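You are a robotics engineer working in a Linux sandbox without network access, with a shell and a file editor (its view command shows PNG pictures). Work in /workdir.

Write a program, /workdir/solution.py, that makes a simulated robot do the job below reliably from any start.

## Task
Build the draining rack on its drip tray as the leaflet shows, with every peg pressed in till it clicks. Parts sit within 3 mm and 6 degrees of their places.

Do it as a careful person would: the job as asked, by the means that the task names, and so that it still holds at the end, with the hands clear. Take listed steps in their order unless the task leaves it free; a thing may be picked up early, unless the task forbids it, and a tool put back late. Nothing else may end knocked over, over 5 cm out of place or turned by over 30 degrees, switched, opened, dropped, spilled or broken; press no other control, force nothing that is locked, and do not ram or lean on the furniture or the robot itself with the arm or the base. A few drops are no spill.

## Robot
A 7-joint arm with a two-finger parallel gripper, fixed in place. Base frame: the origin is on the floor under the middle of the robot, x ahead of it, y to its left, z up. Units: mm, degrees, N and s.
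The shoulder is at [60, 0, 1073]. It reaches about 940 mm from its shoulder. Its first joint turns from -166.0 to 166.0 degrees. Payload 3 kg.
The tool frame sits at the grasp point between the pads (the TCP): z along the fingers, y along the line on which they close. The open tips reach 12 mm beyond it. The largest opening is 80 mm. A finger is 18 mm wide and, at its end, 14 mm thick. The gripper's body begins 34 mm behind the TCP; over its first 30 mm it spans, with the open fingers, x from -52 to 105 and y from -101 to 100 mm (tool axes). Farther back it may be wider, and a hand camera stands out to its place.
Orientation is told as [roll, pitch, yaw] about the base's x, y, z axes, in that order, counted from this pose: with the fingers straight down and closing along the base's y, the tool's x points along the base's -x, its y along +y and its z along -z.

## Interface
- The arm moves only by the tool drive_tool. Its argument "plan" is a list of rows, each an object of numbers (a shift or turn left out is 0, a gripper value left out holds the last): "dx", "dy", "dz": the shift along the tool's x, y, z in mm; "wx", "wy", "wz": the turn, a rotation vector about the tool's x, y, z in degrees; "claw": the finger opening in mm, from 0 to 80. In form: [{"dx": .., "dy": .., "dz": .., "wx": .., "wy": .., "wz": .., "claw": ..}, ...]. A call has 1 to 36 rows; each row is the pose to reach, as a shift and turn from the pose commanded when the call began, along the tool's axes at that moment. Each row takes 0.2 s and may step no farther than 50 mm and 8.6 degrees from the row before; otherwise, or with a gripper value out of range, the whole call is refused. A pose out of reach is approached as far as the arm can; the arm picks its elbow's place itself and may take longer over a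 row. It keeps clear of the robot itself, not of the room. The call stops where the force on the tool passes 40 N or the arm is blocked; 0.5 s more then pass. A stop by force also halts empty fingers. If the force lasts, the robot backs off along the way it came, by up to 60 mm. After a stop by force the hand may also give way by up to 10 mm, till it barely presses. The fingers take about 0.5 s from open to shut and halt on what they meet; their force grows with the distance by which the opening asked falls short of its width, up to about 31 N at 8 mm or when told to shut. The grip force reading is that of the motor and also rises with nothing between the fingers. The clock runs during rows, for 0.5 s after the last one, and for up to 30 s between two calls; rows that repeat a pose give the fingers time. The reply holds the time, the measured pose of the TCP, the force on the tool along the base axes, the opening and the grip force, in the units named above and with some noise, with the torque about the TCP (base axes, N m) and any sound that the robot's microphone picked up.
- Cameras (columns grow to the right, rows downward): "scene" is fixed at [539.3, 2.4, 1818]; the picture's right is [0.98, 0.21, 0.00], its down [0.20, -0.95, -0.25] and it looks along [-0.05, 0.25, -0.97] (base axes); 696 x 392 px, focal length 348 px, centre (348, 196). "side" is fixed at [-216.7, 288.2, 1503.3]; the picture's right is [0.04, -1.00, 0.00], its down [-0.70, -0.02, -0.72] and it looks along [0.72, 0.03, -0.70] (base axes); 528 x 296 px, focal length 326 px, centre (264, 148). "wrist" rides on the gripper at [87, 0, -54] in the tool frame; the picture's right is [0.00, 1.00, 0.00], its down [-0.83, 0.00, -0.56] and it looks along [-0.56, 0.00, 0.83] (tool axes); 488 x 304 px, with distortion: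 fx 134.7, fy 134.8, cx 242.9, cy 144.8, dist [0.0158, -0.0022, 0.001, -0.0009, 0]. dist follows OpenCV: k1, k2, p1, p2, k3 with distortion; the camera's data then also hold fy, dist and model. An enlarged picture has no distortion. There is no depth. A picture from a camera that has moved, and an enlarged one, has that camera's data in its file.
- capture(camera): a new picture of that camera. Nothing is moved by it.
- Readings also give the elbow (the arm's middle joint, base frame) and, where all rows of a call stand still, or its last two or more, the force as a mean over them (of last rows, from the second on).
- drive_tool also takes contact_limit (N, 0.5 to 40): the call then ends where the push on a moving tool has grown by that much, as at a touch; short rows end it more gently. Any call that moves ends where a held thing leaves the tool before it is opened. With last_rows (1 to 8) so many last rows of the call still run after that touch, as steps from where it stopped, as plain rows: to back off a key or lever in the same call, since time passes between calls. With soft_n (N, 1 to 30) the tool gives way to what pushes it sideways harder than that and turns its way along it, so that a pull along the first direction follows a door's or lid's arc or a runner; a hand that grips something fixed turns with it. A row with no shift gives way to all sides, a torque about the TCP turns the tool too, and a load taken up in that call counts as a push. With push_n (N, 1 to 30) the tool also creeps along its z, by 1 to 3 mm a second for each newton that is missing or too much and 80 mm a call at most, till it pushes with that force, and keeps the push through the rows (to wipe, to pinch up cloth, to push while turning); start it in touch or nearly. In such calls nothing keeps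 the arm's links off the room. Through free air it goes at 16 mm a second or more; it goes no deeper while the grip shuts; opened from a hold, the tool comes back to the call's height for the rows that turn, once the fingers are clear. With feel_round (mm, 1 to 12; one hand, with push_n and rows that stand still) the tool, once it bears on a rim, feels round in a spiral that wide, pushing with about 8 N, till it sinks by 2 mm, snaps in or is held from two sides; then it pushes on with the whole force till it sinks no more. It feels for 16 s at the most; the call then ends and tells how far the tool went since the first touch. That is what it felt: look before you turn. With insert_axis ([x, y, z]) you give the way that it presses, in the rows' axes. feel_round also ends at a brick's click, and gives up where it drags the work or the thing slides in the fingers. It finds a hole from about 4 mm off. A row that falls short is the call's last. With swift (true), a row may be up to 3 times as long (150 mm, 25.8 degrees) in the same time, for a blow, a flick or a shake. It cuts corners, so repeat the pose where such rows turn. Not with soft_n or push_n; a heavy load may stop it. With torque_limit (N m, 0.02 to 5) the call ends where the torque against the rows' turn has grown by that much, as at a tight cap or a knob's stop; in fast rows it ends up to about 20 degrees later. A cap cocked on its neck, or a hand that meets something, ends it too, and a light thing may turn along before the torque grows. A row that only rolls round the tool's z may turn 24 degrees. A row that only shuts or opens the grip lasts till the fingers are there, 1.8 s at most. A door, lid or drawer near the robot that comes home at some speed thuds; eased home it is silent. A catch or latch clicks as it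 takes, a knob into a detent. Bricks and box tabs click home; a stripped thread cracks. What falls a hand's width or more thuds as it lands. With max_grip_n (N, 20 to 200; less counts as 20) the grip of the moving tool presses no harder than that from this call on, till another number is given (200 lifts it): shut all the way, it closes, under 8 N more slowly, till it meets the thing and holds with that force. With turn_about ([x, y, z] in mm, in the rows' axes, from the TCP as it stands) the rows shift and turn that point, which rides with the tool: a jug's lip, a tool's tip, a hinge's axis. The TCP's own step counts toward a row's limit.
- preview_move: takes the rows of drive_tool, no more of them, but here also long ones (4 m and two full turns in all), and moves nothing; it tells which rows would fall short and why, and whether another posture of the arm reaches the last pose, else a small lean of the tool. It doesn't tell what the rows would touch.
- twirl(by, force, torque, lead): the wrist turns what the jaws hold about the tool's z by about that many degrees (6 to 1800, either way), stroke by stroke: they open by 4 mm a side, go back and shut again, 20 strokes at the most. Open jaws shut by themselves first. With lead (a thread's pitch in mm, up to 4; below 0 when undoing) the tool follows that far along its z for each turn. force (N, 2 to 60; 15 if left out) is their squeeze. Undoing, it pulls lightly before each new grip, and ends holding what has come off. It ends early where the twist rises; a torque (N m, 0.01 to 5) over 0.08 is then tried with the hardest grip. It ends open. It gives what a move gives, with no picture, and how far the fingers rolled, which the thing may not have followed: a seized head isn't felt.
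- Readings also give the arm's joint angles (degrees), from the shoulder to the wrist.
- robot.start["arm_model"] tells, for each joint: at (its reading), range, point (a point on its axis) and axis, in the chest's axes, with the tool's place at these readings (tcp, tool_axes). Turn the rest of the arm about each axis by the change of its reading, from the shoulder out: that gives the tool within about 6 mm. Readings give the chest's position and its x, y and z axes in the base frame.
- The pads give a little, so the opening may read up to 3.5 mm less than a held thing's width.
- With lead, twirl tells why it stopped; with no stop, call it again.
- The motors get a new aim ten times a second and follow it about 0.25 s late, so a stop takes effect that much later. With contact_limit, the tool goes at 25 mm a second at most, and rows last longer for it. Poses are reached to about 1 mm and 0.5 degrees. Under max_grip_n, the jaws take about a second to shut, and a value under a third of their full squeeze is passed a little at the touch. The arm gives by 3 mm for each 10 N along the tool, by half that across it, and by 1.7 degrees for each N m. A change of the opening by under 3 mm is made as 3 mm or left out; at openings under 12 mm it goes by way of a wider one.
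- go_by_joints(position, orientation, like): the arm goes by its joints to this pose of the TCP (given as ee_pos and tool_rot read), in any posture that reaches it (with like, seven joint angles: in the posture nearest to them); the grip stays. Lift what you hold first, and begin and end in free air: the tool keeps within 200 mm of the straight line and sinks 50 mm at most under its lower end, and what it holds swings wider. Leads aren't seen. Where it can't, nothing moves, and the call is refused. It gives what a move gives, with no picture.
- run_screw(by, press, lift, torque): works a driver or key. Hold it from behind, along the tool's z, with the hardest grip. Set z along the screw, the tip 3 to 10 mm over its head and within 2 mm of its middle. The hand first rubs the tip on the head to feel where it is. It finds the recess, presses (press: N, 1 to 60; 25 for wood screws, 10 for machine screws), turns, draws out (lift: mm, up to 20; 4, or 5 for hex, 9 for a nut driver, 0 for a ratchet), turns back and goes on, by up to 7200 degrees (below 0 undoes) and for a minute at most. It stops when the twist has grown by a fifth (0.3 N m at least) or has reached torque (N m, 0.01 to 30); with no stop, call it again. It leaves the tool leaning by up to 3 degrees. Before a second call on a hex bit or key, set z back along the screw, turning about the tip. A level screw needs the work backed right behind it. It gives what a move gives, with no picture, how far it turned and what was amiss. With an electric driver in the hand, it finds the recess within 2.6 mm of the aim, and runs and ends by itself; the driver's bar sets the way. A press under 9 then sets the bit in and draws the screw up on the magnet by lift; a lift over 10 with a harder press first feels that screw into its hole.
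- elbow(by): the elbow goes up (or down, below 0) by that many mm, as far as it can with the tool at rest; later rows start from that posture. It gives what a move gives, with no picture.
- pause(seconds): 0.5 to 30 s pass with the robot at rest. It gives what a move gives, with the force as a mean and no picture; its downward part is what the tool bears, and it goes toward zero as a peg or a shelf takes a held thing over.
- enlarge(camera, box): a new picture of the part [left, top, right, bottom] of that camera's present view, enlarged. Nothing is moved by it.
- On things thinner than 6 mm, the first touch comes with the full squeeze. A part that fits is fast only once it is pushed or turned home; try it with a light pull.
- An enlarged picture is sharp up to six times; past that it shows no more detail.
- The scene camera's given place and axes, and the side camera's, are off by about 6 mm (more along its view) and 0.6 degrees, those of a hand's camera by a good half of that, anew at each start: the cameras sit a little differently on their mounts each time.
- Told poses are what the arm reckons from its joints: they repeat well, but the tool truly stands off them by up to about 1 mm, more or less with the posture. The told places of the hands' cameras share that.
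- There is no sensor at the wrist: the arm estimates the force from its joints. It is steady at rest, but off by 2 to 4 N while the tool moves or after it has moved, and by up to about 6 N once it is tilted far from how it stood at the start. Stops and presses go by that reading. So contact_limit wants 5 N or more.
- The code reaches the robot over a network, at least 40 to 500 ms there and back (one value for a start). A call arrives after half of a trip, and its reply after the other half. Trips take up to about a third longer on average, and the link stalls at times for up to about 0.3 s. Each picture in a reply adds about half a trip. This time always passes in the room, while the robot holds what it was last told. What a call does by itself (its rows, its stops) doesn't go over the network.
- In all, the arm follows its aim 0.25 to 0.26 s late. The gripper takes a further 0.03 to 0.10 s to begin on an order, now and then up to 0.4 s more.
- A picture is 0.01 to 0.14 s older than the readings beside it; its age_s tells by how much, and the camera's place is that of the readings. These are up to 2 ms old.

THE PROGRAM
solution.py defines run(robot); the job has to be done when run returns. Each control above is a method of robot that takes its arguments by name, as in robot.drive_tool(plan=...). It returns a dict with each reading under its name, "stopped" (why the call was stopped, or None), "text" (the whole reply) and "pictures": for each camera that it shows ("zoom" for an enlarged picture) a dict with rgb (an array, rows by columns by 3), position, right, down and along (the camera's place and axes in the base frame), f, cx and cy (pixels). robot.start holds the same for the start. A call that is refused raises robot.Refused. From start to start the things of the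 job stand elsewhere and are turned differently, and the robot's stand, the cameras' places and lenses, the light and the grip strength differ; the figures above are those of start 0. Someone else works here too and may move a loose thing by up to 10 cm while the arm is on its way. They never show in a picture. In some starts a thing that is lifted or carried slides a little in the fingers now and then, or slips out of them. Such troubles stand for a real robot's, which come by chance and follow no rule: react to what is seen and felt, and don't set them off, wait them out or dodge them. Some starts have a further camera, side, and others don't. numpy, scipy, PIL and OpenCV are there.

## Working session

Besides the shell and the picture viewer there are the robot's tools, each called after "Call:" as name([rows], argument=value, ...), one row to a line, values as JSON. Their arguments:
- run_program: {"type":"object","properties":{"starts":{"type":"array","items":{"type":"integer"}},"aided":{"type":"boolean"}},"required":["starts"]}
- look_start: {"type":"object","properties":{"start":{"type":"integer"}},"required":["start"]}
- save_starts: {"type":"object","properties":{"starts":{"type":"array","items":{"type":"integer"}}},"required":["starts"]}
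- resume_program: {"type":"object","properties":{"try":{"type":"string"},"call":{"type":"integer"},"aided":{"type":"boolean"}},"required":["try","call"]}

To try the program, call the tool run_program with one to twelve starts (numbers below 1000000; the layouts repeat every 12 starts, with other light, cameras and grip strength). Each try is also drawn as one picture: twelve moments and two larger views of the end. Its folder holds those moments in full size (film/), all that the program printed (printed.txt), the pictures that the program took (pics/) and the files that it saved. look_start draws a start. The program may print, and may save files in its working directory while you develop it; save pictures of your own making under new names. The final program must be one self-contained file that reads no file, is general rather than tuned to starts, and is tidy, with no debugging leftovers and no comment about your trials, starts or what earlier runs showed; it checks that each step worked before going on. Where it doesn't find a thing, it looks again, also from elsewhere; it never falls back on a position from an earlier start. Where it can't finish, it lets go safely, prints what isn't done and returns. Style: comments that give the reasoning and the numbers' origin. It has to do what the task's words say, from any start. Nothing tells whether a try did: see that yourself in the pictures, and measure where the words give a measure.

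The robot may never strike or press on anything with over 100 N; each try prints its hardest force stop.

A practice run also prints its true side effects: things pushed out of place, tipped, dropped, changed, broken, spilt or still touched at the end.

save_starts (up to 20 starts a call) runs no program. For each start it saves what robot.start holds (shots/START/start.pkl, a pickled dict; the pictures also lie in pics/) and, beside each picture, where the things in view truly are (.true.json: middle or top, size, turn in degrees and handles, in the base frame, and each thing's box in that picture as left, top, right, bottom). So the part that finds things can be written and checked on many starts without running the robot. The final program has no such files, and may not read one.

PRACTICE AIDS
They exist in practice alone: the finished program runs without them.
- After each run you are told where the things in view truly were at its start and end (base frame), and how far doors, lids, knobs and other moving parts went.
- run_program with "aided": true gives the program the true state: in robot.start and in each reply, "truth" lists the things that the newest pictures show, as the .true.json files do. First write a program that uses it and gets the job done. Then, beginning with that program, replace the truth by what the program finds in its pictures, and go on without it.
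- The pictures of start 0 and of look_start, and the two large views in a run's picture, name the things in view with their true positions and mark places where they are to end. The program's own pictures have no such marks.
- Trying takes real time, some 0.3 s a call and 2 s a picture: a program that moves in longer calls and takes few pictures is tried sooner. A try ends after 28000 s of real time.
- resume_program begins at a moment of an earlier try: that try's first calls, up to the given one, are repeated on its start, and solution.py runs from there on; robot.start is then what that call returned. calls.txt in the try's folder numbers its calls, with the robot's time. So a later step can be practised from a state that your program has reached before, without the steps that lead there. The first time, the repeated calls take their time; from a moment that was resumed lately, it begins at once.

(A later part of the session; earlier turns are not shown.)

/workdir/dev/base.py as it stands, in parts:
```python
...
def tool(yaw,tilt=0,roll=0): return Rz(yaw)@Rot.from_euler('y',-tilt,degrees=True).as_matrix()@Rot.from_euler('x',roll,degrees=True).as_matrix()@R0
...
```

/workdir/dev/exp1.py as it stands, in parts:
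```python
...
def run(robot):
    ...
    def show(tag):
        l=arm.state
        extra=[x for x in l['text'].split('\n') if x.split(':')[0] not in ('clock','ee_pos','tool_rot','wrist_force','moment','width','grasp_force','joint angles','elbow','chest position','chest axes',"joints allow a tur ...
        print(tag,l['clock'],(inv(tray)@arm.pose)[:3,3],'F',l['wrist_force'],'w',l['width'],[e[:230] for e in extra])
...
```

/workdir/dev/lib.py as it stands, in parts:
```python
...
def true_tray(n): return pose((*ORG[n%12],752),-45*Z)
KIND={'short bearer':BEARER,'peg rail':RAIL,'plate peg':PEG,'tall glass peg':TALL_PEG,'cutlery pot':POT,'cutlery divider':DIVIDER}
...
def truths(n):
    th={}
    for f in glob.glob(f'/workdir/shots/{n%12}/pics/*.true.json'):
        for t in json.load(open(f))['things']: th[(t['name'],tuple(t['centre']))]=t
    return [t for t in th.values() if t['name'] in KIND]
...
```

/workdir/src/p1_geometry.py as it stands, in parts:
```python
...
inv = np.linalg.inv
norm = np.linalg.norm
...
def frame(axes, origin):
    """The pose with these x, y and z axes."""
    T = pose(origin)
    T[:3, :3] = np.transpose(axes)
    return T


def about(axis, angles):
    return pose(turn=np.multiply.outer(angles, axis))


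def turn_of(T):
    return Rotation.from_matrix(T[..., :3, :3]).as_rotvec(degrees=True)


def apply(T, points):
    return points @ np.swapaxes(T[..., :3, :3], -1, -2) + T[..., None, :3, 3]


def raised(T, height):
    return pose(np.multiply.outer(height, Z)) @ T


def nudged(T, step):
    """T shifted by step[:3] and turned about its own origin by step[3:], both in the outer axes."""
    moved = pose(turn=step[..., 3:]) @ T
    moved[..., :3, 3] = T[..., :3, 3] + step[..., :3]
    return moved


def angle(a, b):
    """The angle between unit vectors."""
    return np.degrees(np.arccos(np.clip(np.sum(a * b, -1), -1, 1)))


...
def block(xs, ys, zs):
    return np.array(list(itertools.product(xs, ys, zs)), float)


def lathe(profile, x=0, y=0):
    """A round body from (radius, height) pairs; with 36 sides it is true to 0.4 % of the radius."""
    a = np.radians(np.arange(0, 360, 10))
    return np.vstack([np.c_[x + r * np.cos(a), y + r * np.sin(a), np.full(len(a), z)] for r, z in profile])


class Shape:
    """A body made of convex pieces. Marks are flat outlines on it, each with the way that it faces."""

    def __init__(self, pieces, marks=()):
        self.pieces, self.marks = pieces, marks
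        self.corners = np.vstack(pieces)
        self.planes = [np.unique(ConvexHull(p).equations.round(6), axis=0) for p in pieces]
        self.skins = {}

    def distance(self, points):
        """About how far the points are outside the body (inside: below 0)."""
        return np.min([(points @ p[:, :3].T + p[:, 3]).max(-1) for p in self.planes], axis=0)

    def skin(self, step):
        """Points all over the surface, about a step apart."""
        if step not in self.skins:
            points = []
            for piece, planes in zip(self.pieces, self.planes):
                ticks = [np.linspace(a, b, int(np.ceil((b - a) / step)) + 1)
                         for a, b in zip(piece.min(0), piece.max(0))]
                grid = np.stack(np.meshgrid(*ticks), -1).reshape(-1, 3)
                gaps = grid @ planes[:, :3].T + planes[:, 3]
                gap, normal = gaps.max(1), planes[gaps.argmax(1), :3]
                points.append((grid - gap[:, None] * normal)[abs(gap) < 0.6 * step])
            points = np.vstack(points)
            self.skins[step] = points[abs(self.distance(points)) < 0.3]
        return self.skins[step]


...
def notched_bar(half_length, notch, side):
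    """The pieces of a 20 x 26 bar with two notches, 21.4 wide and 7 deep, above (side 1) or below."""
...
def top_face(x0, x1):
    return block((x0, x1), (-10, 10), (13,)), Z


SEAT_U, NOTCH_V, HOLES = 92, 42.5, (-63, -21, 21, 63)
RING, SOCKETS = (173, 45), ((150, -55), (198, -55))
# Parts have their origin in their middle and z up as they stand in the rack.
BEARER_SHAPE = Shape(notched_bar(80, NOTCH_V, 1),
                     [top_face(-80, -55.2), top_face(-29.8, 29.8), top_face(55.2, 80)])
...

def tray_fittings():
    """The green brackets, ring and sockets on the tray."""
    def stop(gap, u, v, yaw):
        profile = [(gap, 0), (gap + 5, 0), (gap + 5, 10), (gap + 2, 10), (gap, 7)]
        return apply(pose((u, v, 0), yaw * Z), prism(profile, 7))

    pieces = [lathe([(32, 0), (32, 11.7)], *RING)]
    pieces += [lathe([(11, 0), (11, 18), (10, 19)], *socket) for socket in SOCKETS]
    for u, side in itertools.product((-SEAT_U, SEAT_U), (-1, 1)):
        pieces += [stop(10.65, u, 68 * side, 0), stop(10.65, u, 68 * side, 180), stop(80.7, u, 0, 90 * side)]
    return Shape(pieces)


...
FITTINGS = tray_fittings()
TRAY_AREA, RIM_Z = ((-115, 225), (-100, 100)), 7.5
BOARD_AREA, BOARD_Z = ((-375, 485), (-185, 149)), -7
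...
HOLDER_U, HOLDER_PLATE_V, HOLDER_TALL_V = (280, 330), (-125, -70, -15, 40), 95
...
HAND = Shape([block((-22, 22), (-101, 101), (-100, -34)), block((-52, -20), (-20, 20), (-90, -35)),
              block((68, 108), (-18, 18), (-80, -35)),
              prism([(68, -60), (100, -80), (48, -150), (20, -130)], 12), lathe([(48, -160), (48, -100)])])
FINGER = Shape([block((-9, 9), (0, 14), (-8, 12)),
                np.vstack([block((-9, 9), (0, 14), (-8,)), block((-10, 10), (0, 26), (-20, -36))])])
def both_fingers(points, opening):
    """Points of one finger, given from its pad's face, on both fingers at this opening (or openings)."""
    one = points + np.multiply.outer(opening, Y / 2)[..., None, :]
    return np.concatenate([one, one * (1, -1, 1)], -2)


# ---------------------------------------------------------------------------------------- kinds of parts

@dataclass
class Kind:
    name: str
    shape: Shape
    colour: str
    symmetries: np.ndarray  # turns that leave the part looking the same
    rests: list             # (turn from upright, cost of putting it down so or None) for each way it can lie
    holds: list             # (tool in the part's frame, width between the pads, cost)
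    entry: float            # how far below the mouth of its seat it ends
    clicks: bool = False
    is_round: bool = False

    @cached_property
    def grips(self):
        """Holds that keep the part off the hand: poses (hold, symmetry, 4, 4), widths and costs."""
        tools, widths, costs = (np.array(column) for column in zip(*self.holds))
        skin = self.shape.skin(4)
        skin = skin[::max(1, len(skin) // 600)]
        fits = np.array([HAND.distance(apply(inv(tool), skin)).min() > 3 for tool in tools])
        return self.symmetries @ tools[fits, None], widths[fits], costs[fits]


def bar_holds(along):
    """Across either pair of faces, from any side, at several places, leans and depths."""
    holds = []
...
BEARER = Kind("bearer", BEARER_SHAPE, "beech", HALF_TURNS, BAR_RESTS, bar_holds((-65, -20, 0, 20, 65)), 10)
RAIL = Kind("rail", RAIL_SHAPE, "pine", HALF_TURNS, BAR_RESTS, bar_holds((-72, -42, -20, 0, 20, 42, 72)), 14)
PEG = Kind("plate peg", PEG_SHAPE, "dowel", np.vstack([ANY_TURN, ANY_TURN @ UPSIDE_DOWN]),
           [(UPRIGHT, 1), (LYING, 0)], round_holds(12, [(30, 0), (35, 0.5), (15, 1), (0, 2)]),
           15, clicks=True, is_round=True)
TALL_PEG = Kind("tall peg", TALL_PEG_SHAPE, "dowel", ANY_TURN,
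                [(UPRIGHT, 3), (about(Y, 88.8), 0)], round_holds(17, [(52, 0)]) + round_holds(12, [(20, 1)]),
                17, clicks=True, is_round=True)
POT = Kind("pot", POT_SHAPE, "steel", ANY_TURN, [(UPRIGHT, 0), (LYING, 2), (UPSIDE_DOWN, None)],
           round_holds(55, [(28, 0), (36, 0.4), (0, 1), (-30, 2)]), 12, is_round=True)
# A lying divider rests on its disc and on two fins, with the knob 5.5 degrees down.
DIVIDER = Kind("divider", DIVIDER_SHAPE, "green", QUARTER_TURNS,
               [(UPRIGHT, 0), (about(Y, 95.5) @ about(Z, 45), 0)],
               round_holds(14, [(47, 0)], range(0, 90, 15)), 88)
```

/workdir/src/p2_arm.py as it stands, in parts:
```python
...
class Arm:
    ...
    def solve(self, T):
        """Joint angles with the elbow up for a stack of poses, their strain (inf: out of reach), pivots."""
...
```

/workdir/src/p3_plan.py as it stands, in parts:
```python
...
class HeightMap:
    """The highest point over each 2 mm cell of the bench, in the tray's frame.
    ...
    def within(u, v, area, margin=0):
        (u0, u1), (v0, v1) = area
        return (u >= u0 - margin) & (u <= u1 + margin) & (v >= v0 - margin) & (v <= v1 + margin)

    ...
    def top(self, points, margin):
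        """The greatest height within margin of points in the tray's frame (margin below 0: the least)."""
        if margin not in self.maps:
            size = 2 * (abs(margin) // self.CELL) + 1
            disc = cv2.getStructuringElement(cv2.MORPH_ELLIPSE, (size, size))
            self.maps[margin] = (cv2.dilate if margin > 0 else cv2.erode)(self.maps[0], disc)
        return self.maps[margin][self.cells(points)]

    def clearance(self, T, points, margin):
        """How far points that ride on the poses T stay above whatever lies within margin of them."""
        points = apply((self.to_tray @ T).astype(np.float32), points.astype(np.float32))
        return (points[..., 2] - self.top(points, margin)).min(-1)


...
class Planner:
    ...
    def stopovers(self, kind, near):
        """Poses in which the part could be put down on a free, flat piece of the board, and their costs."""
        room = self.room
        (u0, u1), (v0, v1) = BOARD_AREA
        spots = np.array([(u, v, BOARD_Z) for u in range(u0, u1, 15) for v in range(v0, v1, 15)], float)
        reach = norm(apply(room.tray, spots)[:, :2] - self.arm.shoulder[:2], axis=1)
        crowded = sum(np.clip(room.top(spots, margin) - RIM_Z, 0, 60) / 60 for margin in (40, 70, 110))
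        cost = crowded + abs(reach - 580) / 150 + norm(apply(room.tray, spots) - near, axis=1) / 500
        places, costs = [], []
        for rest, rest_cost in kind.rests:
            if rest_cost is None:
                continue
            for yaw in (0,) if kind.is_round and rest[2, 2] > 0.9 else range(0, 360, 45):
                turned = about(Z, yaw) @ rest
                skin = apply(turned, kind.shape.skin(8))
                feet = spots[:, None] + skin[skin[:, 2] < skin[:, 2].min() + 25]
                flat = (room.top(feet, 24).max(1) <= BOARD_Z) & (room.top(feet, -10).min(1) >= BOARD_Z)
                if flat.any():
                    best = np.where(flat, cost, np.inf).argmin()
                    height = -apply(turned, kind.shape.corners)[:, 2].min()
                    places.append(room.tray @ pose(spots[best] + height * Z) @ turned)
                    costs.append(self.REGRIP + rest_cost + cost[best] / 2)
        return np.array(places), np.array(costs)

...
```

View /workdir/dev/a.png

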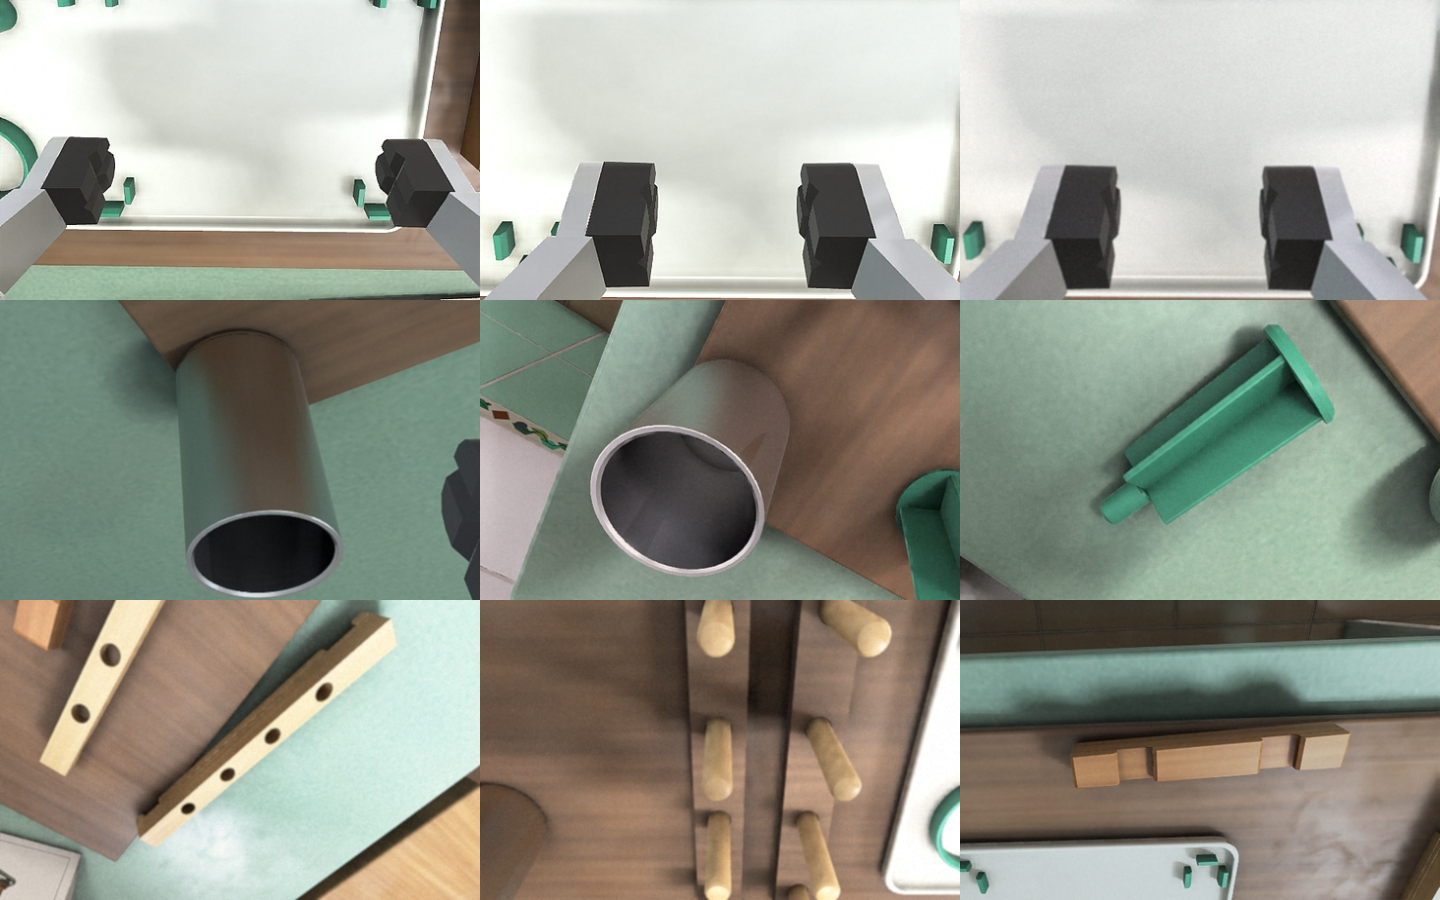

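```bash
cd /workdir/src && python3 - <<'EOF'
s=open('p1_geometry.py').read()
s=s.replace('''    """A body made of convex pieces. Marks are flat outlines on it, each with the way that it faces."""

    def __init__(self, pieces, marks=()):
        self.pieces, self.marks = pieces, marks
        self.corners = np.vstack(pieces)
        self.planes = [np.unique(ConvexHull(p).equations.round(6), axis=0) for p in pieces]
        self.skins = {}
''','''    """A body of convex pieces with their colours. Marks are flat outlines on it: (corners, facing, colour)."""

    def __init__(self, pieces, colours=None, marks=()):
        self.pieces, self.marks = pieces, marks
        self.colours = colours if isinstance(colours, list) else [colours] * len(pieces)
        self.planes = [np.unique(ConvexHull(p).equations.round(6), axis=0) for p in pieces]
        self.skins = {}

    def lowest(self, T):
        return apply(T, np.vstack(self.pieces))[..., 2].min(-1)
''')
s=s.replace("return block((x0, x1), (-10, 10), (13,)), Z","return block((x0, x1), (-10, 10), (13,)), Z, None")
a=s.index('BEARER_SHAPE ='); b=s.index('def tray_fittings')
s=s[:a]+'''BEARER_SHAPE = Shape(notched_bar(80, NOTCH_V, 1), "red wood",
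                     [top_face(-80, -55.2), top_face(-29.8, 29.8), top_face(55.2, 80)])
RAIL_SHAPE = Shape(notched_bar(112, SEAT_U, -1), "pale wood",
                   [top_face(-112, 112)] + [(lathe([(6.3, 13)], x), Z, None) for x in HOLES])
PEG_SHAPE = Shape([lathe([(4, -40), (6, -38), (6, 38), (4, 40)])], "pale wood")
TALL_PEG_SHAPE = Shape([lathe([(4, -65), (6, -63), (6, 40)]), lathe([(6, 40), (8.5, 44), (8.5, 58), (5.8, 65)])],
                       ["pale wood", "green"])
# The pot's wall mirrors what is round it; only its mouth has a colour of its own.
POT_SHAPE = Shape([lathe([(27.5, -45), (27.5, 45)])], None,
                  [(lathe([(25, 45)]), Z, "dark"), (lathe([(27.5, 45)]), Z, None)])
POT_MOUTH = Shape([lathe([(23, 43), (23, 45)])], "dark")
DIVIDER_SHAPE = Shape([lathe([(24, -54), (24, -49)]),
                       block((-22, 22), (-1.5, 1.5), (-49, 30)), block((-1.5, 1.5), (-22, 22), (-49, 30)),
                       lathe([(7, 30), (7, 51.6), (4.6, 54)])], "green")


'''+s[b:]
s=s.replace("    return Shape(pieces)\n","    return Shape(pieces, \"green\")\n")
s=s.replace('''    shape: Shape
    colour: str
''','''    shape: Shape
''')
s=s.replace('''    is_round: bool = False
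''','''    is_round: bool = False
    telltale: Shape = None  # what to search for by colour, if not the whole shape

    @cached_property
    def probes(self):
        """For each colour: points where the part shows it, and points 8 mm off the part, where it doesn't."""
        shape, rng, probes = self.telltale or self.shape, np.random.default_rng(0), []
        for colour in dict.fromkeys(shape.colours):
            on = Shape([p for p, c in zip(shape.pieces, shape.colours) if c == colour]).skin(2)
            off = on + rng.normal(0, 7, on.shape)
            off = off[abs(shape.distance(off) - 8) < 2]
            probes.append((colour, spread(on, 40), spread(off, 40)))
        return probes
''')
s=s.replace('''# ---------------------------------------------------------------------------------------- kinds of parts
''','''# ---------------------------------------------------------------------------------------- kinds of parts

def spread(points, count):
    """So many of the points, each as far as can be from the ones before."""
    chosen, gaps = [], norm(points - points.mean(0), axis=1)
    for _ in range(count):
        chosen.append(points[gaps.argmax()])
        gaps = np.minimum(gaps, norm(points - chosen[-1], axis=1))
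    return np.array(chosen)

''')
for c in ('beech','pine','dowel','steel','green'): s=s.replace('_SHAPE, "%s", '%c,'_SHAPE, ')
s=s.replace("12, is_round=True)","12, is_round=True, telltale=POT_MOUTH)").replace("range(0, 90, 15)), 88)","range(0, 90, 15)), 86)").replace("17, clicks=True","19, clicks=True")
open('p1_geometry.py','w').write(s)
s=open('p3_plan.py').read()
s=s.replace("height = -apply(turned, kind.shape.corners)[:, 2].min()\n                    places.append(room.tray @ pose(spots[best] + height * Z) @ turned)","places.append(room.tray @ pose(spots[best] - kind.shape.lowest(turned) * Z) @ turned)")
open('p3_plan.py','w').write(s)
EOF
cat > p4_vision.py <<'EOF'


# --------------------------------------------------------------------------------------------- vision

# Each material is a line in the plane of log(red / green) and log(green / blue), from glare to deep
# shade, with the tray taken as white. They were read off wrist pictures under varied light.
MATERIALS = {
    "board": [(0.09, 0.00), (0.24, 0.20)],
    "table": [(-0.17, 0.12), (-0.13, 0.03), (-0.05, -0.02)],
    "dark": [(0.00, 0.00), (0.00, -0.08)],  # all that is grey; of that only the dark counts
    "green": [(-0.40, 0.13), (-0.90, 0.22)],
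    "pale wood": [(0.01, 0.10), (0.10, 0.22), (0.20, 0.29), (0.32, 0.52)],
    "red wood": [(0.27, 0.27), (0.40, 0.42), (0.50, 0.60)],
}


def sigmoid(x):
    return 0.5 + 0.5 * np.tanh(x / 2)


def sample(image, pixels):
    """The image's values at a two-dimensional array of pixel places."""
    pixels = pixels.astype(np.float32)
    return cv2.remap(image, pixels[..., 0], pixels[..., 1], cv2.INTER_LINEAR, borderMode=cv2.BORDER_REPLICATE)


class Camera:
    """What is learnt about a camera: how it truly sits against its told pose, and its colour cast."""

    def __init__(self):
        self.mount, self.white = pose(), np.full(3, 215.0)


class View:
    """An enlarged, so undistorted, picture; for the wrist camera with the tool's pose and opening."""

    def __init__(self, picture, camera, tool=None, opening=None):
        self.rgb = picture["rgb"].astype(np.float32)
        self.size = np.array(self.rgb.shape[1::-1])
        self.f, self.centre = picture["f"], np.array([picture["cx"], picture["cy"]]) - 0.5
        self.told = frame([picture["right"], picture["down"], picture["along"]], picture["position"])
        self.camera, self.tool, self.opening = camera, tool, opening
        self.depths, self.likeness = None, {}

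    @property
    def pose(self):
        return self.told @ self.camera.mount

    def project(self, points):
        """Pixels of points in the camera's frame."""
        return self.centre + self.f * points[..., :2] / np.maximum(points[..., 2:], 1)

    def cells(self, points, border=0):
        """The row and column of each point, and whether it lies in the picture."""
        pixels = self.project(points)
        inside = ((pixels >= border) & (pixels <= self.size - 1 - border)).all(-1) & (points[..., 2] > 10)
        pixels = np.clip(pixels + 0.5, 0, self.size - 1).astype(int)
        return (pixels[..., 1], pixels[..., 0]), inside

    def cover(self, parts=()):
        """Notes for each pixel how far off the hand or one of these parts is there."""
        body = HAND.skin(3)
        hand = np.vstack([both_fingers(FINGER.skin(1.5), self.opening), body[body[:, 0] < 30]])
        points = np.vstack([apply(self.tool, hand)] + [apply(p.pose, p.kind.shape.skin(1.5)) for p in parts])
        points = apply(inv(self.pose), points)
        cells, inside = self.cells(points)
        depths = np.full(self.rgb.shape[:2], np.inf, np.float32)
        np.minimum.at(depths, (cells[0][inside], cells[1][inside]), points[inside, 2])
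        size = 2 * int(self.f / 110) + 3  # closes the gaps between the points, from 100 mm on
        self.depths = cv2.erode(depths, np.ones((size, size), np.uint8))

    def like(self, colour):
        """How much each pixel looks like this material, from 0 to 1."""
        if not self.likeness:
            white = self.camera.white
            logs = np.log(cv2.GaussianBlur(self.rgb, (0, 0), 0.8) * (white[1] / white).astype(np.float32) + 4)
            tint = (logs[..., 0] - logs[..., 1]) + 1j * (logs[..., 1] - logs[..., 2])
            gaps = {}
            for name, line in MATERIALS.items():
                line = [complex(*point) for point in line]
                gaps[name] = np.min([abs(tint - a - (b - a) * np.clip(((tint - a) / (b - a)).real, 0, 1))
                                     for a, b in zip(line, line[1:])], axis=0)
            for name, gap in gaps.items():
                rival = np.min([g for other, g in gaps.items() if other != name], axis=0)
                self.likeness[name] = sigmoid((rival - gap) / 0.02).astype(np.float32)
            self.likeness["dark"] *= sigmoid((np.log(0.5 * white[1]) - logs[..., 1]) / 0.12)
        return self.likeness[colour]


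def outline(view, shape, T):
    """Points about 3 pixels apart on the visible edges of a shape at the pose T in the camera's frame.

    Gives the points in the shape's frame, their outward normals in the picture and their inner colours.
    """
    eye = inv(T)[:3, 3]
    loops = [(corners, colour, False) for corners, colour in zip(shape.pieces, shape.colours)]
    loops += [(corners, colour, True) for corners, facing, colour in shape.marks
              if angle(facing, (eye - corners[0]) / norm(eye - corners[0])) < 78]
    body = np.zeros(view.rgb.shape[:2], np.uint8)
    found = [(np.zeros((0, 3)), np.zeros((0, 2)), np.zeros(0, object), np.zeros(0, bool))]
    for corners, colour, is_mark in loops:
        seen = apply(T, corners)
        if seen[:, 2].min() < 5:
            continue
        pixels = view.project(seen)
        a = cv2.convexHull(pixels.astype(np.float32), returnPoints=False)[:, 0]
        if not is_mark:
            cv2.fillConvexPoly(body, np.round(pixels[a] * 16).astype(np.int32), 1, shift=4)
        b = np.roll(a, -1)
        sides = pixels[b] - pixels[a]
        lengths = norm(sides, axis=1) + 1e-9
        ends = np.cumsum(lengths)
        along = np.arange(1.5, ends[-1], 3)
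        i = np.searchsorted(ends, along)
        near, far = (ends[i] - along) / seen[a[i], 2], (along - ends[i] + lengths[i]) / seen[b[i], 2]
        points = corners[a[i]] + (corners[b[i]] - corners[a[i]]) * (far / (near + far))[:, None]
        normals = sides[i, ::-1] * (1, -1) / lengths[i, None]
        found.append((points, normals, np.full(len(i), colour, object), np.full(len(i), is_mark)))
    points, normals, colours, marked = (np.concatenate(column) for column in zip(*found))
    seen = apply(T, points)
    cells, keep = view.cells(seen, border=5)
    beyond, _ = view.cells(seen + np.c_[normals, np.zeros(len(seen))] * seen[:, 2:] * 2.5 / view.f)
    keep &= marked | (body[beyond] == 0)  # where two pieces meet there is no edge
    if view.depths is not None:
        keep &= view.depths[cells] > seen[:, 2] - 6
    return points[keep], normals[keep], colours[keep]


def edges(view, pixels, normals, colours, reach):
    """The four best edges within reach along each normal: their offsets in pixels and their strengths."""
    steps = np.arange(-int(reach) - 3, int(reach) + 3.1, 0.5)
    lines = pixels[:, None] + steps[:, None] * normals[:, None]
    sideways = (normals[:, ::-1] * (1, -1))[:, None]
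    profile = sum(sample(view.rgb, lines + k * sideways) for k in (-1, 0, 1)) / 3
    slope = 2 * gaussian_filter1d(profile, 1.8, axis=1, order=1)
    steep = norm(slope, axis=2)
    strength = np.tanh(norm(slope / (profile + 25), axis=2) / 0.08)
    for colour in set(colours) - {None}:  # an edge counts more where the part's own colour ends
        mine = colours == colour
        ending = -2 * gaussian_filter1d(sample(view.like(colour), lines[mine]), 3, axis=1, order=1)
        strength[mine] *= 0.4 + 0.6 * np.tanh(np.maximum(ending, -0.03) / 0.1)
    before, after = np.roll(steep, 1, 1), np.roll(steep, -1, 1)
    strength *= (steep >= before) & (steep > after) & (abs(steps) <= reach)
    offsets = steps + np.clip(0.25 * (before - after) / (before - 2 * steep + after - 1e-6), -0.5, 0.5)
    best = np.argsort(-strength, axis=1)[:, :4]
    return np.take_along_axis(offsets, best, 1), np.take_along_axis(strength, best, 1)


@dataclass
class Match:
    values: np.ndarray
    support: float  # the share of the visible outline that lies on an edge of the picture
    length: int     # points on the visible outline

    @property
    def merit(self):
        """Grows with all that the model explains, and falls with all that it wrongly expects."""
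        return (self.support - 0.4) * self.length


def fit(scene, doubt, reaches):
    """Finds the values that lay outlines on the pictures' edges.

    scene(values) lists (view, shape, pose in that camera's frame). doubt is how far each value may be
    expected to lie from 0, and reaches how far edges are sought in each round, in mm.
    """
    doubt = np.array(doubt, float)
    values, support, length = np.zeros(len(doubt)), 0.0, 0
    for reach in reaches:
        varied = [scene(values + step) for step in 0.01 * np.eye(len(values))]
        found = []
        for k, (view, shape, T) in enumerate(scene(values)):
            points, normals, colours = outline(view, shape, T)
            if len(points) < 5:
                continue
            seen = apply(T, points)
            pixels, scale = view.project(seen), view.f / np.median(seen[:, 2])
            slopes = [np.sum((view.project(apply(other[k][2], points)) - pixels) * normals, 1) / 0.01
                      for other in varied]
            span = np.clip(reach * scale, 2.5, 40)
            found.append((np.transpose(slopes), *edges(view, pixels, normals, colours, span),
                          np.full(len(points), span), np.full(len(points), max(1.0, 0.6 * scale))))
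        if not found:
            return Match(values, 0.0, 0)
        slopes, offsets, strengths, spans, slack = (np.concatenate(column) for column in zip(*found))
        step, rows = np.zeros(len(values)), np.arange(len(slopes))
        for share in (0.8, 0.6, 0.45, 0.35, 0.3, 0.3):  # each point trusts the strong edge near the fit so far
            misses = offsets - (slopes @ step)[:, None]
            weights = strengths / (1 + (misses / (share * spans[:, None])) ** 2) ** 2
            choice = weights.argmax(1)
            weighted = slopes.T * weights[rows, choice] / 4  # neighbours err alike: taken as 2 pixels each
            step = np.linalg.solve(weighted @ slopes + np.diag(doubt ** -2),
                                   weighted @ offsets[rows, choice] - values / doubt ** 2)
        values = values + step
        misses = offsets - (slopes @ step)[:, None]
        support = np.mean(np.max(np.minimum(1, strengths / 0.3) * (abs(misses) < slack[:, None]), axis=1))
        length = len(slopes)
    return Match(values, float(support), length)


def fit_pose(views, kind, guess, doubt, reaches=(6, 4, 2.5, 1.5, 1)):
    """Fits a part's pose. doubt is (sideways, in height, in tilt, in yaw), in mm and degrees."""
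    cameras = [inv(view.pose) for view in views]

    def scene(values):
        T = nudged(guess, values)
        return [(view, kind.shape, camera @ T) for view, camera in zip(views, cameras)]

    match = fit(scene, np.array(doubt)[[0, 0, 1, 2, 2, 3]], reaches)
    return nudged(guess, match.values), match


def shown(views, colour, points):
    """The colour's likeness summed over the views at these points, and how many views see each one."""
    total = count = 0
    for view in views:
        cells, inside = view.cells(apply(inv(view.pose).astype(np.float32), points.astype(np.float32)))
        inside &= view.depths[cells] > 1e6  # what a known thing may account for is left out
        total, count = total + view.like(colour)[cells] * inside, count + inside
    return total, count


def evidence(views, kind, poses):
    """How much more of its colours the views show on the part than round it, for a stack of poses."""
    score = 0
    for colour, on, off in kind.probes:
        total, count = shown(views, colour, apply(poses, np.vstack([on, off])))
        share = (total + 0.05) / (count + 0.25)  # a point that no view sees counts as 0.2
        score = score + share[:, :len(on)].mean(1) - 0.8 * share[:, len(on):].mean(1)
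    return score / len(kind.probes)


def candidates(views, kind, room, count, near=None):
    """Up to count rough poses, in different places or rests, in which the views may show such a part."""
    spots = np.mgrid[-620:720:6, -260:300:6, :1].reshape(3, -1).T.astype(float)
    if near is not None:
        spots = spots[norm(apply(room.tray, spots)[:, :2] - near[:2], axis=1) < 160]
    spots[:, 2] = room.top(spots, 0)
    colour, on, _ = kind.probes[0]
    middle, skin = pose(-on.mean(0)), spread(kind.shape.skin(3), 60)
    poses = []
    for rest, _ in kind.rests:
        turned = rest @ middle
        places = spots - kind.shape.lowest(turned) * Z
        total, seen = shown(views, colour, apply(room.tray, places))
        share = total / (seen + 0.5)
        best = np.argsort(-share)[:500]
        yaws = [0] if kind.is_round and abs(rest[2, 2]) > 0.9 else np.arange(0, 360, 6)
        local = (pose(places[best[share[best] > 0.25], None], np.multiply.outer(yaws, Z)) @ turned).reshape(-1, 4, 4)
        poses.append(raised(room.tray @ local, -room.clearance(room.tray @ local, skin, 0)))
    poses = np.vstack(poses)
    if not len(poses):
        return []
    scores = np.concatenate([evidence(views, kind, part) for part in np.array_split(poses, len(poses) // 5000 + 1)])
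    found, rng = [], np.random.default_rng(0)
    while len(found) < count and scores.max() > 0.1:
        T = poses[scores.argmax()]
        same = (norm((poses - T)[:, :3, 3], axis=1) < 25) & (abs(poses[:, 2, :3] @ T[2, :3]) > 0.9)
        scores[same] = 0
        for size in (6, 5, 4, 3, 2, 1.5):  # it may lean on something: let all six values go
            steps = rng.normal(0, size, (300, 6))
            tries = nudged(T, steps)
            score = evidence(views, kind, tries) + 0.02 * np.minimum(0, room.clearance(tries, skin, 0) + 3)
            T = nudged(T, steps[np.argsort(-score)[:15]].mean(0))
        found.append((evidence(views, kind, T[None])[0], T))
    return [T for _, T in sorted(found, key=lambda item: -item[0])]


def lookalikes(kind, T):
    """Poses that colour alone can't tell from T: a bar rolled to another face, the divider's fins turned."""
    if kind is DIVIDER:
        return T @ about(Z, (0, 30, 60))
    return T[None] if kind.is_round else T @ about(X, (0, 90, 180, 270))


def match_tray(view, around, span, cell, margin, yaws, heights):
    """Slides a plan of the tray and its surroundings over the picture, as seen from above.

    Tries each yaw and floor height within span of the point around. Gives the likeness and the pose.
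    """
    (u0, u1), (v0, v1) = TRAY_AREA
    corner = np.array([u0 - margin[0], v0 - margin[1]])
    v, u = np.mgrid[corner[1]:v1 + margin[1]:cell, corner[0]:u1 + margin[0]:cell]
    plan = np.full(u.shape + (2,), (-0.14, -0.15), np.float32)  # redness and brightness against the tray's
    plan[HeightMap.within(u, v, BOARD_AREA)] = 0.21, -0.7
    plan[HeightMap.within(u, v, TRAY_AREA)] = 0, 0
    green = np.round((FITTINGS.skin(3)[:, :2] - corner) / cell).astype(int)
    plan[green[:, 1], green[:, 0]] = -0.4, -0.6
    plan[np.hypot(u - RING[0], v - RING[1]) < 27] = 0, 0
    logs = np.log(cv2.GaussianBlur(view.rgb, (0, 0), 1) + 4)
    channels = [logs[..., 0] - logs[..., 1], np.ascontiguousarray(logs[..., 1])]
    rows, columns = (n + 2 * int(span / cell) for n in u.shape)
    grid = np.stack([*np.mgrid[:rows, :columns][::-1], np.zeros((rows, columns))], -1) * cell
    grid[..., :2] += corner - int(span / cell) * cell
    best = (-1, None)
    for yaw, height in itertools.product(yaws, heights):
        T = pose((*around[:2], height), yaw * Z)
        pixels = view.project(apply(inv(view.pose) @ T, grid))
        likeness = sum(weight * cv2.matchTemplate(sample(channel, pixels), plan[..., k].copy(), cv2.TM_CCOEFF_NORMED)
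                       for k, (channel, weight) in enumerate(zip(channels, (0.7, 0.3))))
        _, peak, _, where = cv2.minMaxLoc(likeness)
        if peak > best[0]:
            best = (peak, T @ pose((*((np.array(where) - int(span / cell)) * cell), 0)))
    return best


def pad_edges(opening):
    """Two sharp edges of each black pad, on the camera's side: its tip and its back."""
    lines = both_fingers(np.array([(9, 2.5, 9.4), (9, 7.5, 9.4), (9, 9.2, 0), (9, 9.2, 8)]), opening)
    return Shape([], None, [(line, X, None) for line in lines.reshape(4, 2, 3)])


def calibrate(views, pad_views, tray):
    """Fits the tray's pose and the wrist camera's mount together; the pads tie the camera to the tool."""
    pads = [(view, pad_edges(view.opening)) for view in pad_views]
    camera = views[0].camera
    for stage, reaches in ((views, (10, 8, 6, 4, 3)), (None, (5, 3, 2, 1.5, 1, 1))):
        mount = camera.mount

        def scene(values):
            undo = inv(mount @ pose(values[:3], values[3:6]))
            T = nudged(tray, np.r_[values[6:9], 0, 0, values[9]])
            return ([(view, FITTINGS, undo @ inv(view.told) @ T) for view in views]
                    + [(view, shape, undo @ inv(view.told) @ view.tool) for view, shape in pads if not stage])

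        match = fit(scene, (3, 3, 5, 0.5, 0.5, 0.5, 10, 10, 15, 3), reaches)
        camera.mount = mount @ pose(match.values[:3], match.values[3:6])
        tray = nudged(tray, np.r_[match.values[6:9], 0, 0, match.values[9]])
    return tray, match


def tray_white(views, tray):
    """The colour of the bare tray, leaving out what is overexposed."""
    floor = apply(tray, np.mgrid[-60:61:6, -80:81:6, :1].reshape(3, -1).T)
    colours = []
    for view in views:
        cells, inside = view.cells(apply(inv(view.pose), floor))
        colours.append(view.rgb[cells][inside])
    colours = np.vstack(colours)
    limit = max(245, np.percentile(colours.max(1), 10))
    return np.median(colours[colours.max(1) <= limit], axis=0)
EOF
cd ../dev && cat >> lib.py <<'EOF'
def load8(n):
    sh=pickle.load(open(f'/workdir/runs/008_start{n}/shots.pkl','rb'))[0]; cam=Camera(); V={}
    for s in sh:
        V.setdefault(s['tag'],[]).append(View(s,cam if s['cam']=='wrist' else Camera(),frame(s['ee'][1].T,s['ee'][0]),s['width']))
    return V,cam
def draw(items,name='/workdir/dev/a.png',cols=3,w=480):
    ims=[]
    for view,things,*txt in items:
        k=w/view.size[0]; im=cv2.resize(view.rgb.astype(np.uint8),(w,int(w*.625)),interpolation=cv2.INTER_CUBIC); ky=int(w*.625)/view.size[1]
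        for shape,T in things:
            Tc=inv(view.pose)@T; p,_,_=outline(view,shape,Tc)
            for q in view.project(apply(Tc,p)): cv2.circle(im,(int((q[0]+.5)*k),int((q[1]+.5)*ky)),0,(255,0,255),1)
        if txt: cv2.putText(im,str(txt[0]),(4,14),0,.45,(255,0,0),1)
        ims.append(im)
    while len(ims)%cols: ims.append(np.zeros_like(ims[0]))
    cv2.imwrite(name,np.vstack([np.hstack(ims[i:i+cols]) for i in range(0,len(ims),cols)])[...,::-1])
def xyzr(T): return np.r_[T[:3,3],turn_of(T)]
EOF
cat > t_cal.py <<'EOF'
from lib import *
out={}
for n in range(12):
    V,cam=load8(n); t=time.time(); TT=inv(true_tray(n))
    s1,T1=match_tray(V['s0'][0],(500,250),500,8,(330,130),np.arange(0,360,5),[750]); t1=time.time()-t
    y=turn_of(T1)[2]; c=apply(T1,np.array([[55.,0,0]]))[0]
    s2,T2=match_tray(V['wide'][1],c,110,3,(40,40),[y+a+b for a in (0,180) for b in range(-8,9,2)],range(710,800,10)); t2=time.time()-t
    cam.white=tray_white(V['cal'],T2)
    T3,m=calibrate(V['cal']+V['survey'][1:3],V['finger'],T2)
    print(n,'%.2f'%s1,xyzr(TT@T1)[[0,1,5]].round(),'%.2f'%s2,xyzr(TT@T2)[[0,1,2,5]].round(),xyzr(TT@T3)[[0,1,2,5]],'%.2f'%m.support,xyzr(cam.mount),cam.white,'%.1f %.1f %.1f'%(t1,t2,time.time()-t))
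    out[n]=(T3,cam.mount,cam.white)
pickle.dump(out,open('cal.pkl','wb'))
EOF
python3 t_cal.py
```

```text
0 0.75 [-20.   3.  -0.] 0.88 [-4. -0.  8. -0.] [-0.15 -1.66 -0.01 -0.02] 0.94 [-4.12 -1.03  1.24  0.24  0.33 -0.23] [215. 216. 215.] 0.2 0.8 1.3
1 0.76 [ 2.  1. -0.] 0.90 [-9. -2.  8. -0.] [-1.06  0.34 -0.13 -0.06] 0.97 [-3.84 -1.41  1.44 -0.26 -0.35 -0.26] [213. 212. 200.] 0.2 0.9 1.2
2 0.77 [-16.   7.  -0.] 0.89 [ 0. -2.  8. -0.] [ 0.96  0.82 -0.42 -0.05] 0.93 [-0.5   0.21  1.71 -0.14 -0.4   0.26] [189. 199. 200.] 0.2 0.8 1.2
3 0.74 [-8. 15. -0.] 0.89 [-4. -6.  8. -0.] [ 0.   -0.41 -0.59 -0.11] 0.98 [-1.04  1.02  5.79  0.11 -0.52 -0.31] [206. 208. 199.] 0.2 0.9 1.2
4 0.75 [12.  1. -0.] 0.89 [-5. -2.  8. -0.] [-1.62 -0.07 -0.58 -0.05] 0.94 [-1.63  1.36  1.39 -0.07 -0.14  0.28] [218. 222. 217.] 0.2 0.8 1.2
5 0.69 [-16. -11.  -0.] 0.90 [ 0. -2.  8. -0.] [ 0.75 -0.72 -0.09 -0.11] 0.97 [ 1.38  1.07 -1.63 -0.01 -0.07 -0.11] [223. 222. 217.] 0.2 0.9 1.2
6 0.73 [ -9. -16.  -0.] 0.88 [ 1. -1. -2. -0.] [-2.1  -1.36 -0.82 -0.06] 0.93 [-0.05 -0.02 -3.84 -0.22  0.19  0.48] [225. 228. 222.] 0.2 0.8 1.2
7 0.76 [  1. -13.  -0.] 0.90 [-1. -4.  8. -0.] [-0.78 -1.14 -0.65 -0.04] 0.94 [-0.14 -0.05  4.86  0.07 -0.01  0.04] [198. 198. 195.] 0.2 0.8 1.2
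8 0.72 [15. -1. -0.] 0.88 [-2. -7.  8. -0.] [-0.97  0.09 -1.07 -0.07] 0.95 [-1.42  1.1   5.52 -0.62 -0.04  0.25] [226. 211. 187.] 0.2 0.8 1.2
9 0.72 [-20.  -7.  -0.] 0.90 [-1.  2.  8. -0.] [-0.06 -0.42  1.08 -0.12] 0.96 [-0.45 -1.15 -1.9   0.11  0.02  0.04] [180. 188. 186.] 0.2 0.8 1.1
10 0.76 [-4. -4. -0.] 0.89 [ 0. -4.  8. -0.] [ 0.01 -0.02 -0.24  0.07] 0.97 [ 2.96 -1.42  6.4  -0.24 -0.61 -0.24] [220.  215.  201.5] 0.2 0.8 1.2
11 0.74 [ 4.  4. -0.] 0.90 [ 2. -2.  8. -0.] [-0.15 -1.16  0.29 -0.01] 0.97 [ 4.22  0.09  1.61  0.36 -0.32  0.17] [221. 213. 207.] 0.2 0.7 1.1
```

```bash
cd /workdir/dev && python3 - <<'EOF'
s=open('../src/p4_vision.py').read()
s=s.replace("T = pose((*around[:2], height), yaw * Z)\n        pixels = view.project(apply(inv(view.pose) @ T, grid))","T = pose((*around[:2], height), yaw * Z)\n        pixels = view.project(apply(inv(view.pose) @ raised(T, RIM_Z), grid))")
open('../src/p4_vision.py','w').write(s)
EOF
cat > t_find.py <<'EOF'
from lib import *
cal=pickle.load(open('cal.pkl','rb')); items=[]
NAME={v.name:k for k,v in KIND.items()}
for n in map(int,sys.argv[1:]):
    V,cam=load8(n); tray,cam.mount,cam.white=cal[n]; tr=truths(n)
    parts=[types.SimpleNamespace(kind=PEG,pose=tray@pose((u,v,33))) for v in HOLDER_PLATE_V for u in HOLDER_U]+[types.SimpleNamespace(kind=TALL_PEG,pose=tray@pose((u,95,58))) for u in HOLDER_U]
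    out=[]; t0=time.time()
    for kind in (RAIL,RAIL,BEARER,BEARER,POT,DIVIDER):
        views=V['survey']
        for v in views: v.cover(parts)
        C=candidates(views,kind,HeightMap(tray,parts),5)
        ev=evidence(views,kind,np.array(C))
        t=min([t for t in tr if KIND[t['name']] is kind],key=lambda t:norm(t['centre']-C[0][:3,3]))
        close=V[NAME[kind.name]]
        close=sorted(close,key=lambda v:norm(v.tool[:2,3]-t['centre'][:2]))[:2] if len(close)==2 else min([close[:2],close[2:]],key=lambda vv:norm((vv[0].tool+vv[1].tool)[:2,3]/2-t['centre'][:2]))
        for v in close: v.cover(parts)
        R=[fit_pose(close,kind,T,(8,8,8,8)) for T in lookalikes(kind,C[0])]; R.sort(key=lambda r:-r[1].merit); T,m=R[0]
        out.append('%s ev%.2f/%.2f e%.0f > %s tilt%.0f yaw%+.0f s%.2f/%.2f'%(kind.name[:3],ev[0],ev[1] if len(ev)>1 else 0,norm(C[0][:3,3]-t['centre']),(T[:3,3]-t['centre']).round(1),angle(T[:3,2],Z),0 if kind is POT else (np.degrees(np.arctan2(T[1,0],T[0,0]))-t['yaw']+45)%90-45,m.support,R[1][1].merit/m.merit if len(R)>1 else 0))
        if m.support<.75 or t['tilt']: items.append((close[0],[(kind.shape,T)],n))
        parts.append(types.SimpleNamespace(kind=kind,pose=T))
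    print(n,'%.0fs'%(time.time()-t0),' | '.join(out))
if items: draw(items[:12],cols=4,w=360)
EOF
python3 t_find.py 0 1 2 3 4 5 6 7 8 9 10 11
```

```text
0 14s rai ev0.52/0.52 e5 > [-0.7  0.2 -0.3] tilt87 yaw-0 s0.94/0.96 | rai ev0.50/0.45 e3 > [ 0.1 -0.3  0.1] tilt0 yaw-0 s0.91/0.32 | bea ev0.44/0.44 e1 > [-0.8 -1.  -0.4] tilt1 yaw+0 s0.91/0.28 | bea ev0.42/0.41 e28 > [ 19.4 -17.2  -1.8] tilt2 yaw+1 s0.58/0.39 | pot ev0.47/0.45 e43 > [ 2.9 45.6 -7.6] tilt84 yaw+0 s0.39/0.00 | div ev0.49/0.48 e3 > [-0.1 -0.6  0.3] tilt1 yaw+0 s0.86/0.99
1 14s rai ev0.50/0.46 e2 > [-0.7  0.4  0.3] tilt2 yaw-0 s0.99/0.42 | rai ev0.47/0.46 e51 > [15.5 52.9 -0.1] tilt1 yaw-0 s0.68/0.34 | bea ev0.48/0.47 e3 > [0.3 0.4 0.2] tilt1 yaw-0 s0.82/0.48 | bea ev0.47/0.42 e1 > [ 0.4  0.4 -1. ] tilt1 yaw-0 s0.81/0.38 | pot ev0.45/0.34 e3 > [-0.1  0.7 -1.2] tilt0 yaw+0 s0.90/0.00 | div ev0.49/0.46 e5 > [-0.1  0.8  0.5] tilt1 yaw-1 s0.89/0.42
2 13s rai ev0.55/0.52 e9 > [ 6.3 10.2 -0.1] tilt0 yaw+0 s0.78/0.44 | rai ev0.52/0.43 e9 > [ 1.9 -0.5 -0.3] tilt0 yaw-0 s0.97/0.38 | bea ev0.51/0.49 e4 > [ 2.1 -0.9 -1.2] tilt3 yaw-0 s0.77/0.54 | bea ev0.49/0.45 e4 > [ 1.4 -0.2 -1.1] tilt0 yaw-0 s0.88/0.41 | pot ev0.39/0.33 e2 > [ 0.5 -0.7 -0.4] tilt0 yaw+0 s0.89/0.00 | div ev0.57/0.44 e4 > [ 1.8  0.5 -0.5] tilt1 yaw+0 s0.96/0.46
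3 13s rai ev0.49/0.49 e5 > [ 0.2 -0.8 -0.6] tilt0 yaw-0 s0.95/0.38 | rai ev0.48/0.43 e7 > [-0.  -0.3 -0.2] tilt1 yaw-0 s0.98/0.41 | bea ev0.46/0.45 e3 > [ 0.4 -1.2 -0.3] tilt0 yaw-0 s0.83/0.46 | bea ev0.45/0.42 e2 > [ 0.4 -0.7 -1.3] tilt1 yaw-0 s0.91/0.44 | pot ev0.38/0.37 e28 > [ 2.3 26.6 -5.5] tilt76 yaw+0 s0.41/0.00 | div ev0.51/0.49 e3 > [ 0.5 -0.  -0.4] tilt0 yaw+0 s0.91/0.37
4 15s rai ev0.54/0.50 e3 > [-0.5 -0.2  0.1] tilt4 yaw+0 s0.83/0.35 | rai ev0.53/0.45 e6 > [-0.8  0.9  0.3] tilt0 yaw-0 s0.91/0.39 | bea ev0.44/0.42 e2 > [-0.6 -0.2  0.5] tilt1 yaw+0 s0.80/0.50 | bea ev0.33/0.29 e2 > [-0.7  0.4 -1.4] tilt1 yaw+0 s0.82/0.45 | pot ev0.44/0.35 e2 > [-1.5 -0.7 -1.2] tilt1 yaw+0 s0.88/0.00 | div ev0.49/0.41 e3 > [-0.7  0.1 -0.4] tilt1 yaw+0 s0.76/0.99
5 13s rai ev0.53/0.49 e5 > [ 4.9 -4.8  1.7] tilt98 yaw+1 s0.54/0.53 | rai ev0.46/0.43 e27 > [21.7 21.  -0.4] tilt2 yaw-1 s0.74/0.48 | bea ev0.47/0.46 e2 > [ 0.7 -1.  -0.6] tilt1 yaw-0 s0.85/0.43 | bea ev0.31/0.27 e45 > [ 38.9 -30.4  -0.4] tilt1 yaw-1 s0.63/0.37 | pot ev0.44/0.30 e4 > [ 1.  -1.6 -0.3] tilt1 yaw+0 s0.89/0.00 | div ev0.50/0.48 e55 > [-28.9  22.6  43.3] tilt8 yaw-3 s0.40/-14.01Traceback (most recent call last):
  File "/workdir/dev/t_find.py", line 18, in <module>
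    out.append('%s ev%.2f/%.2f e%.0f > %s tilt%.0f yaw%+.0f s%.2f/%.2f'%(kind.name[:3],ev[0],ev[1] if len(ev)>1 else 0,norm(C[0][:3,3]-t['centre']),(T[:3,3]-t['centre']).round(1),angle(T[:3,2],Z),0 if kind is POT else (np.degrees(np.arctan2(T[1,0],T[0,0]))-t['yaw']+45)%90-45,m.support,R[1][1].merit/m.merit if len(R)>1 else 0))
                                                                                                                                                                                                                                                                                              ~~~~~~~~~~~~~^~~~~~~~
ZeroDivisionError: float division by zero
```

```bash
cd /workdir/dev && cat > t_like.py <<'EOF'
from lib import *
cal=pickle.load(open('cal.pkl','rb')); rows=[]
for n,k in ((0,1),(5,1),(8,0),(3,3)):
    V,cam=load8(n); tray,cam.mount,cam.white=cal[n]; v=V['survey'][k]
    L=np.dstack([v.like('red wood')+v.like('pale wood'),v.like('pale wood')+v.like('green'),v.like('dark')])
    rows.append(np.hstack([v.rgb,255*np.clip(L,0,1)])[:260].astype(np.uint8))
im=np.vstack(rows); cv2.imwrite('a.png',im[...,::-1])
EOF
python3 t_like.py
```

```text
(no output)
```

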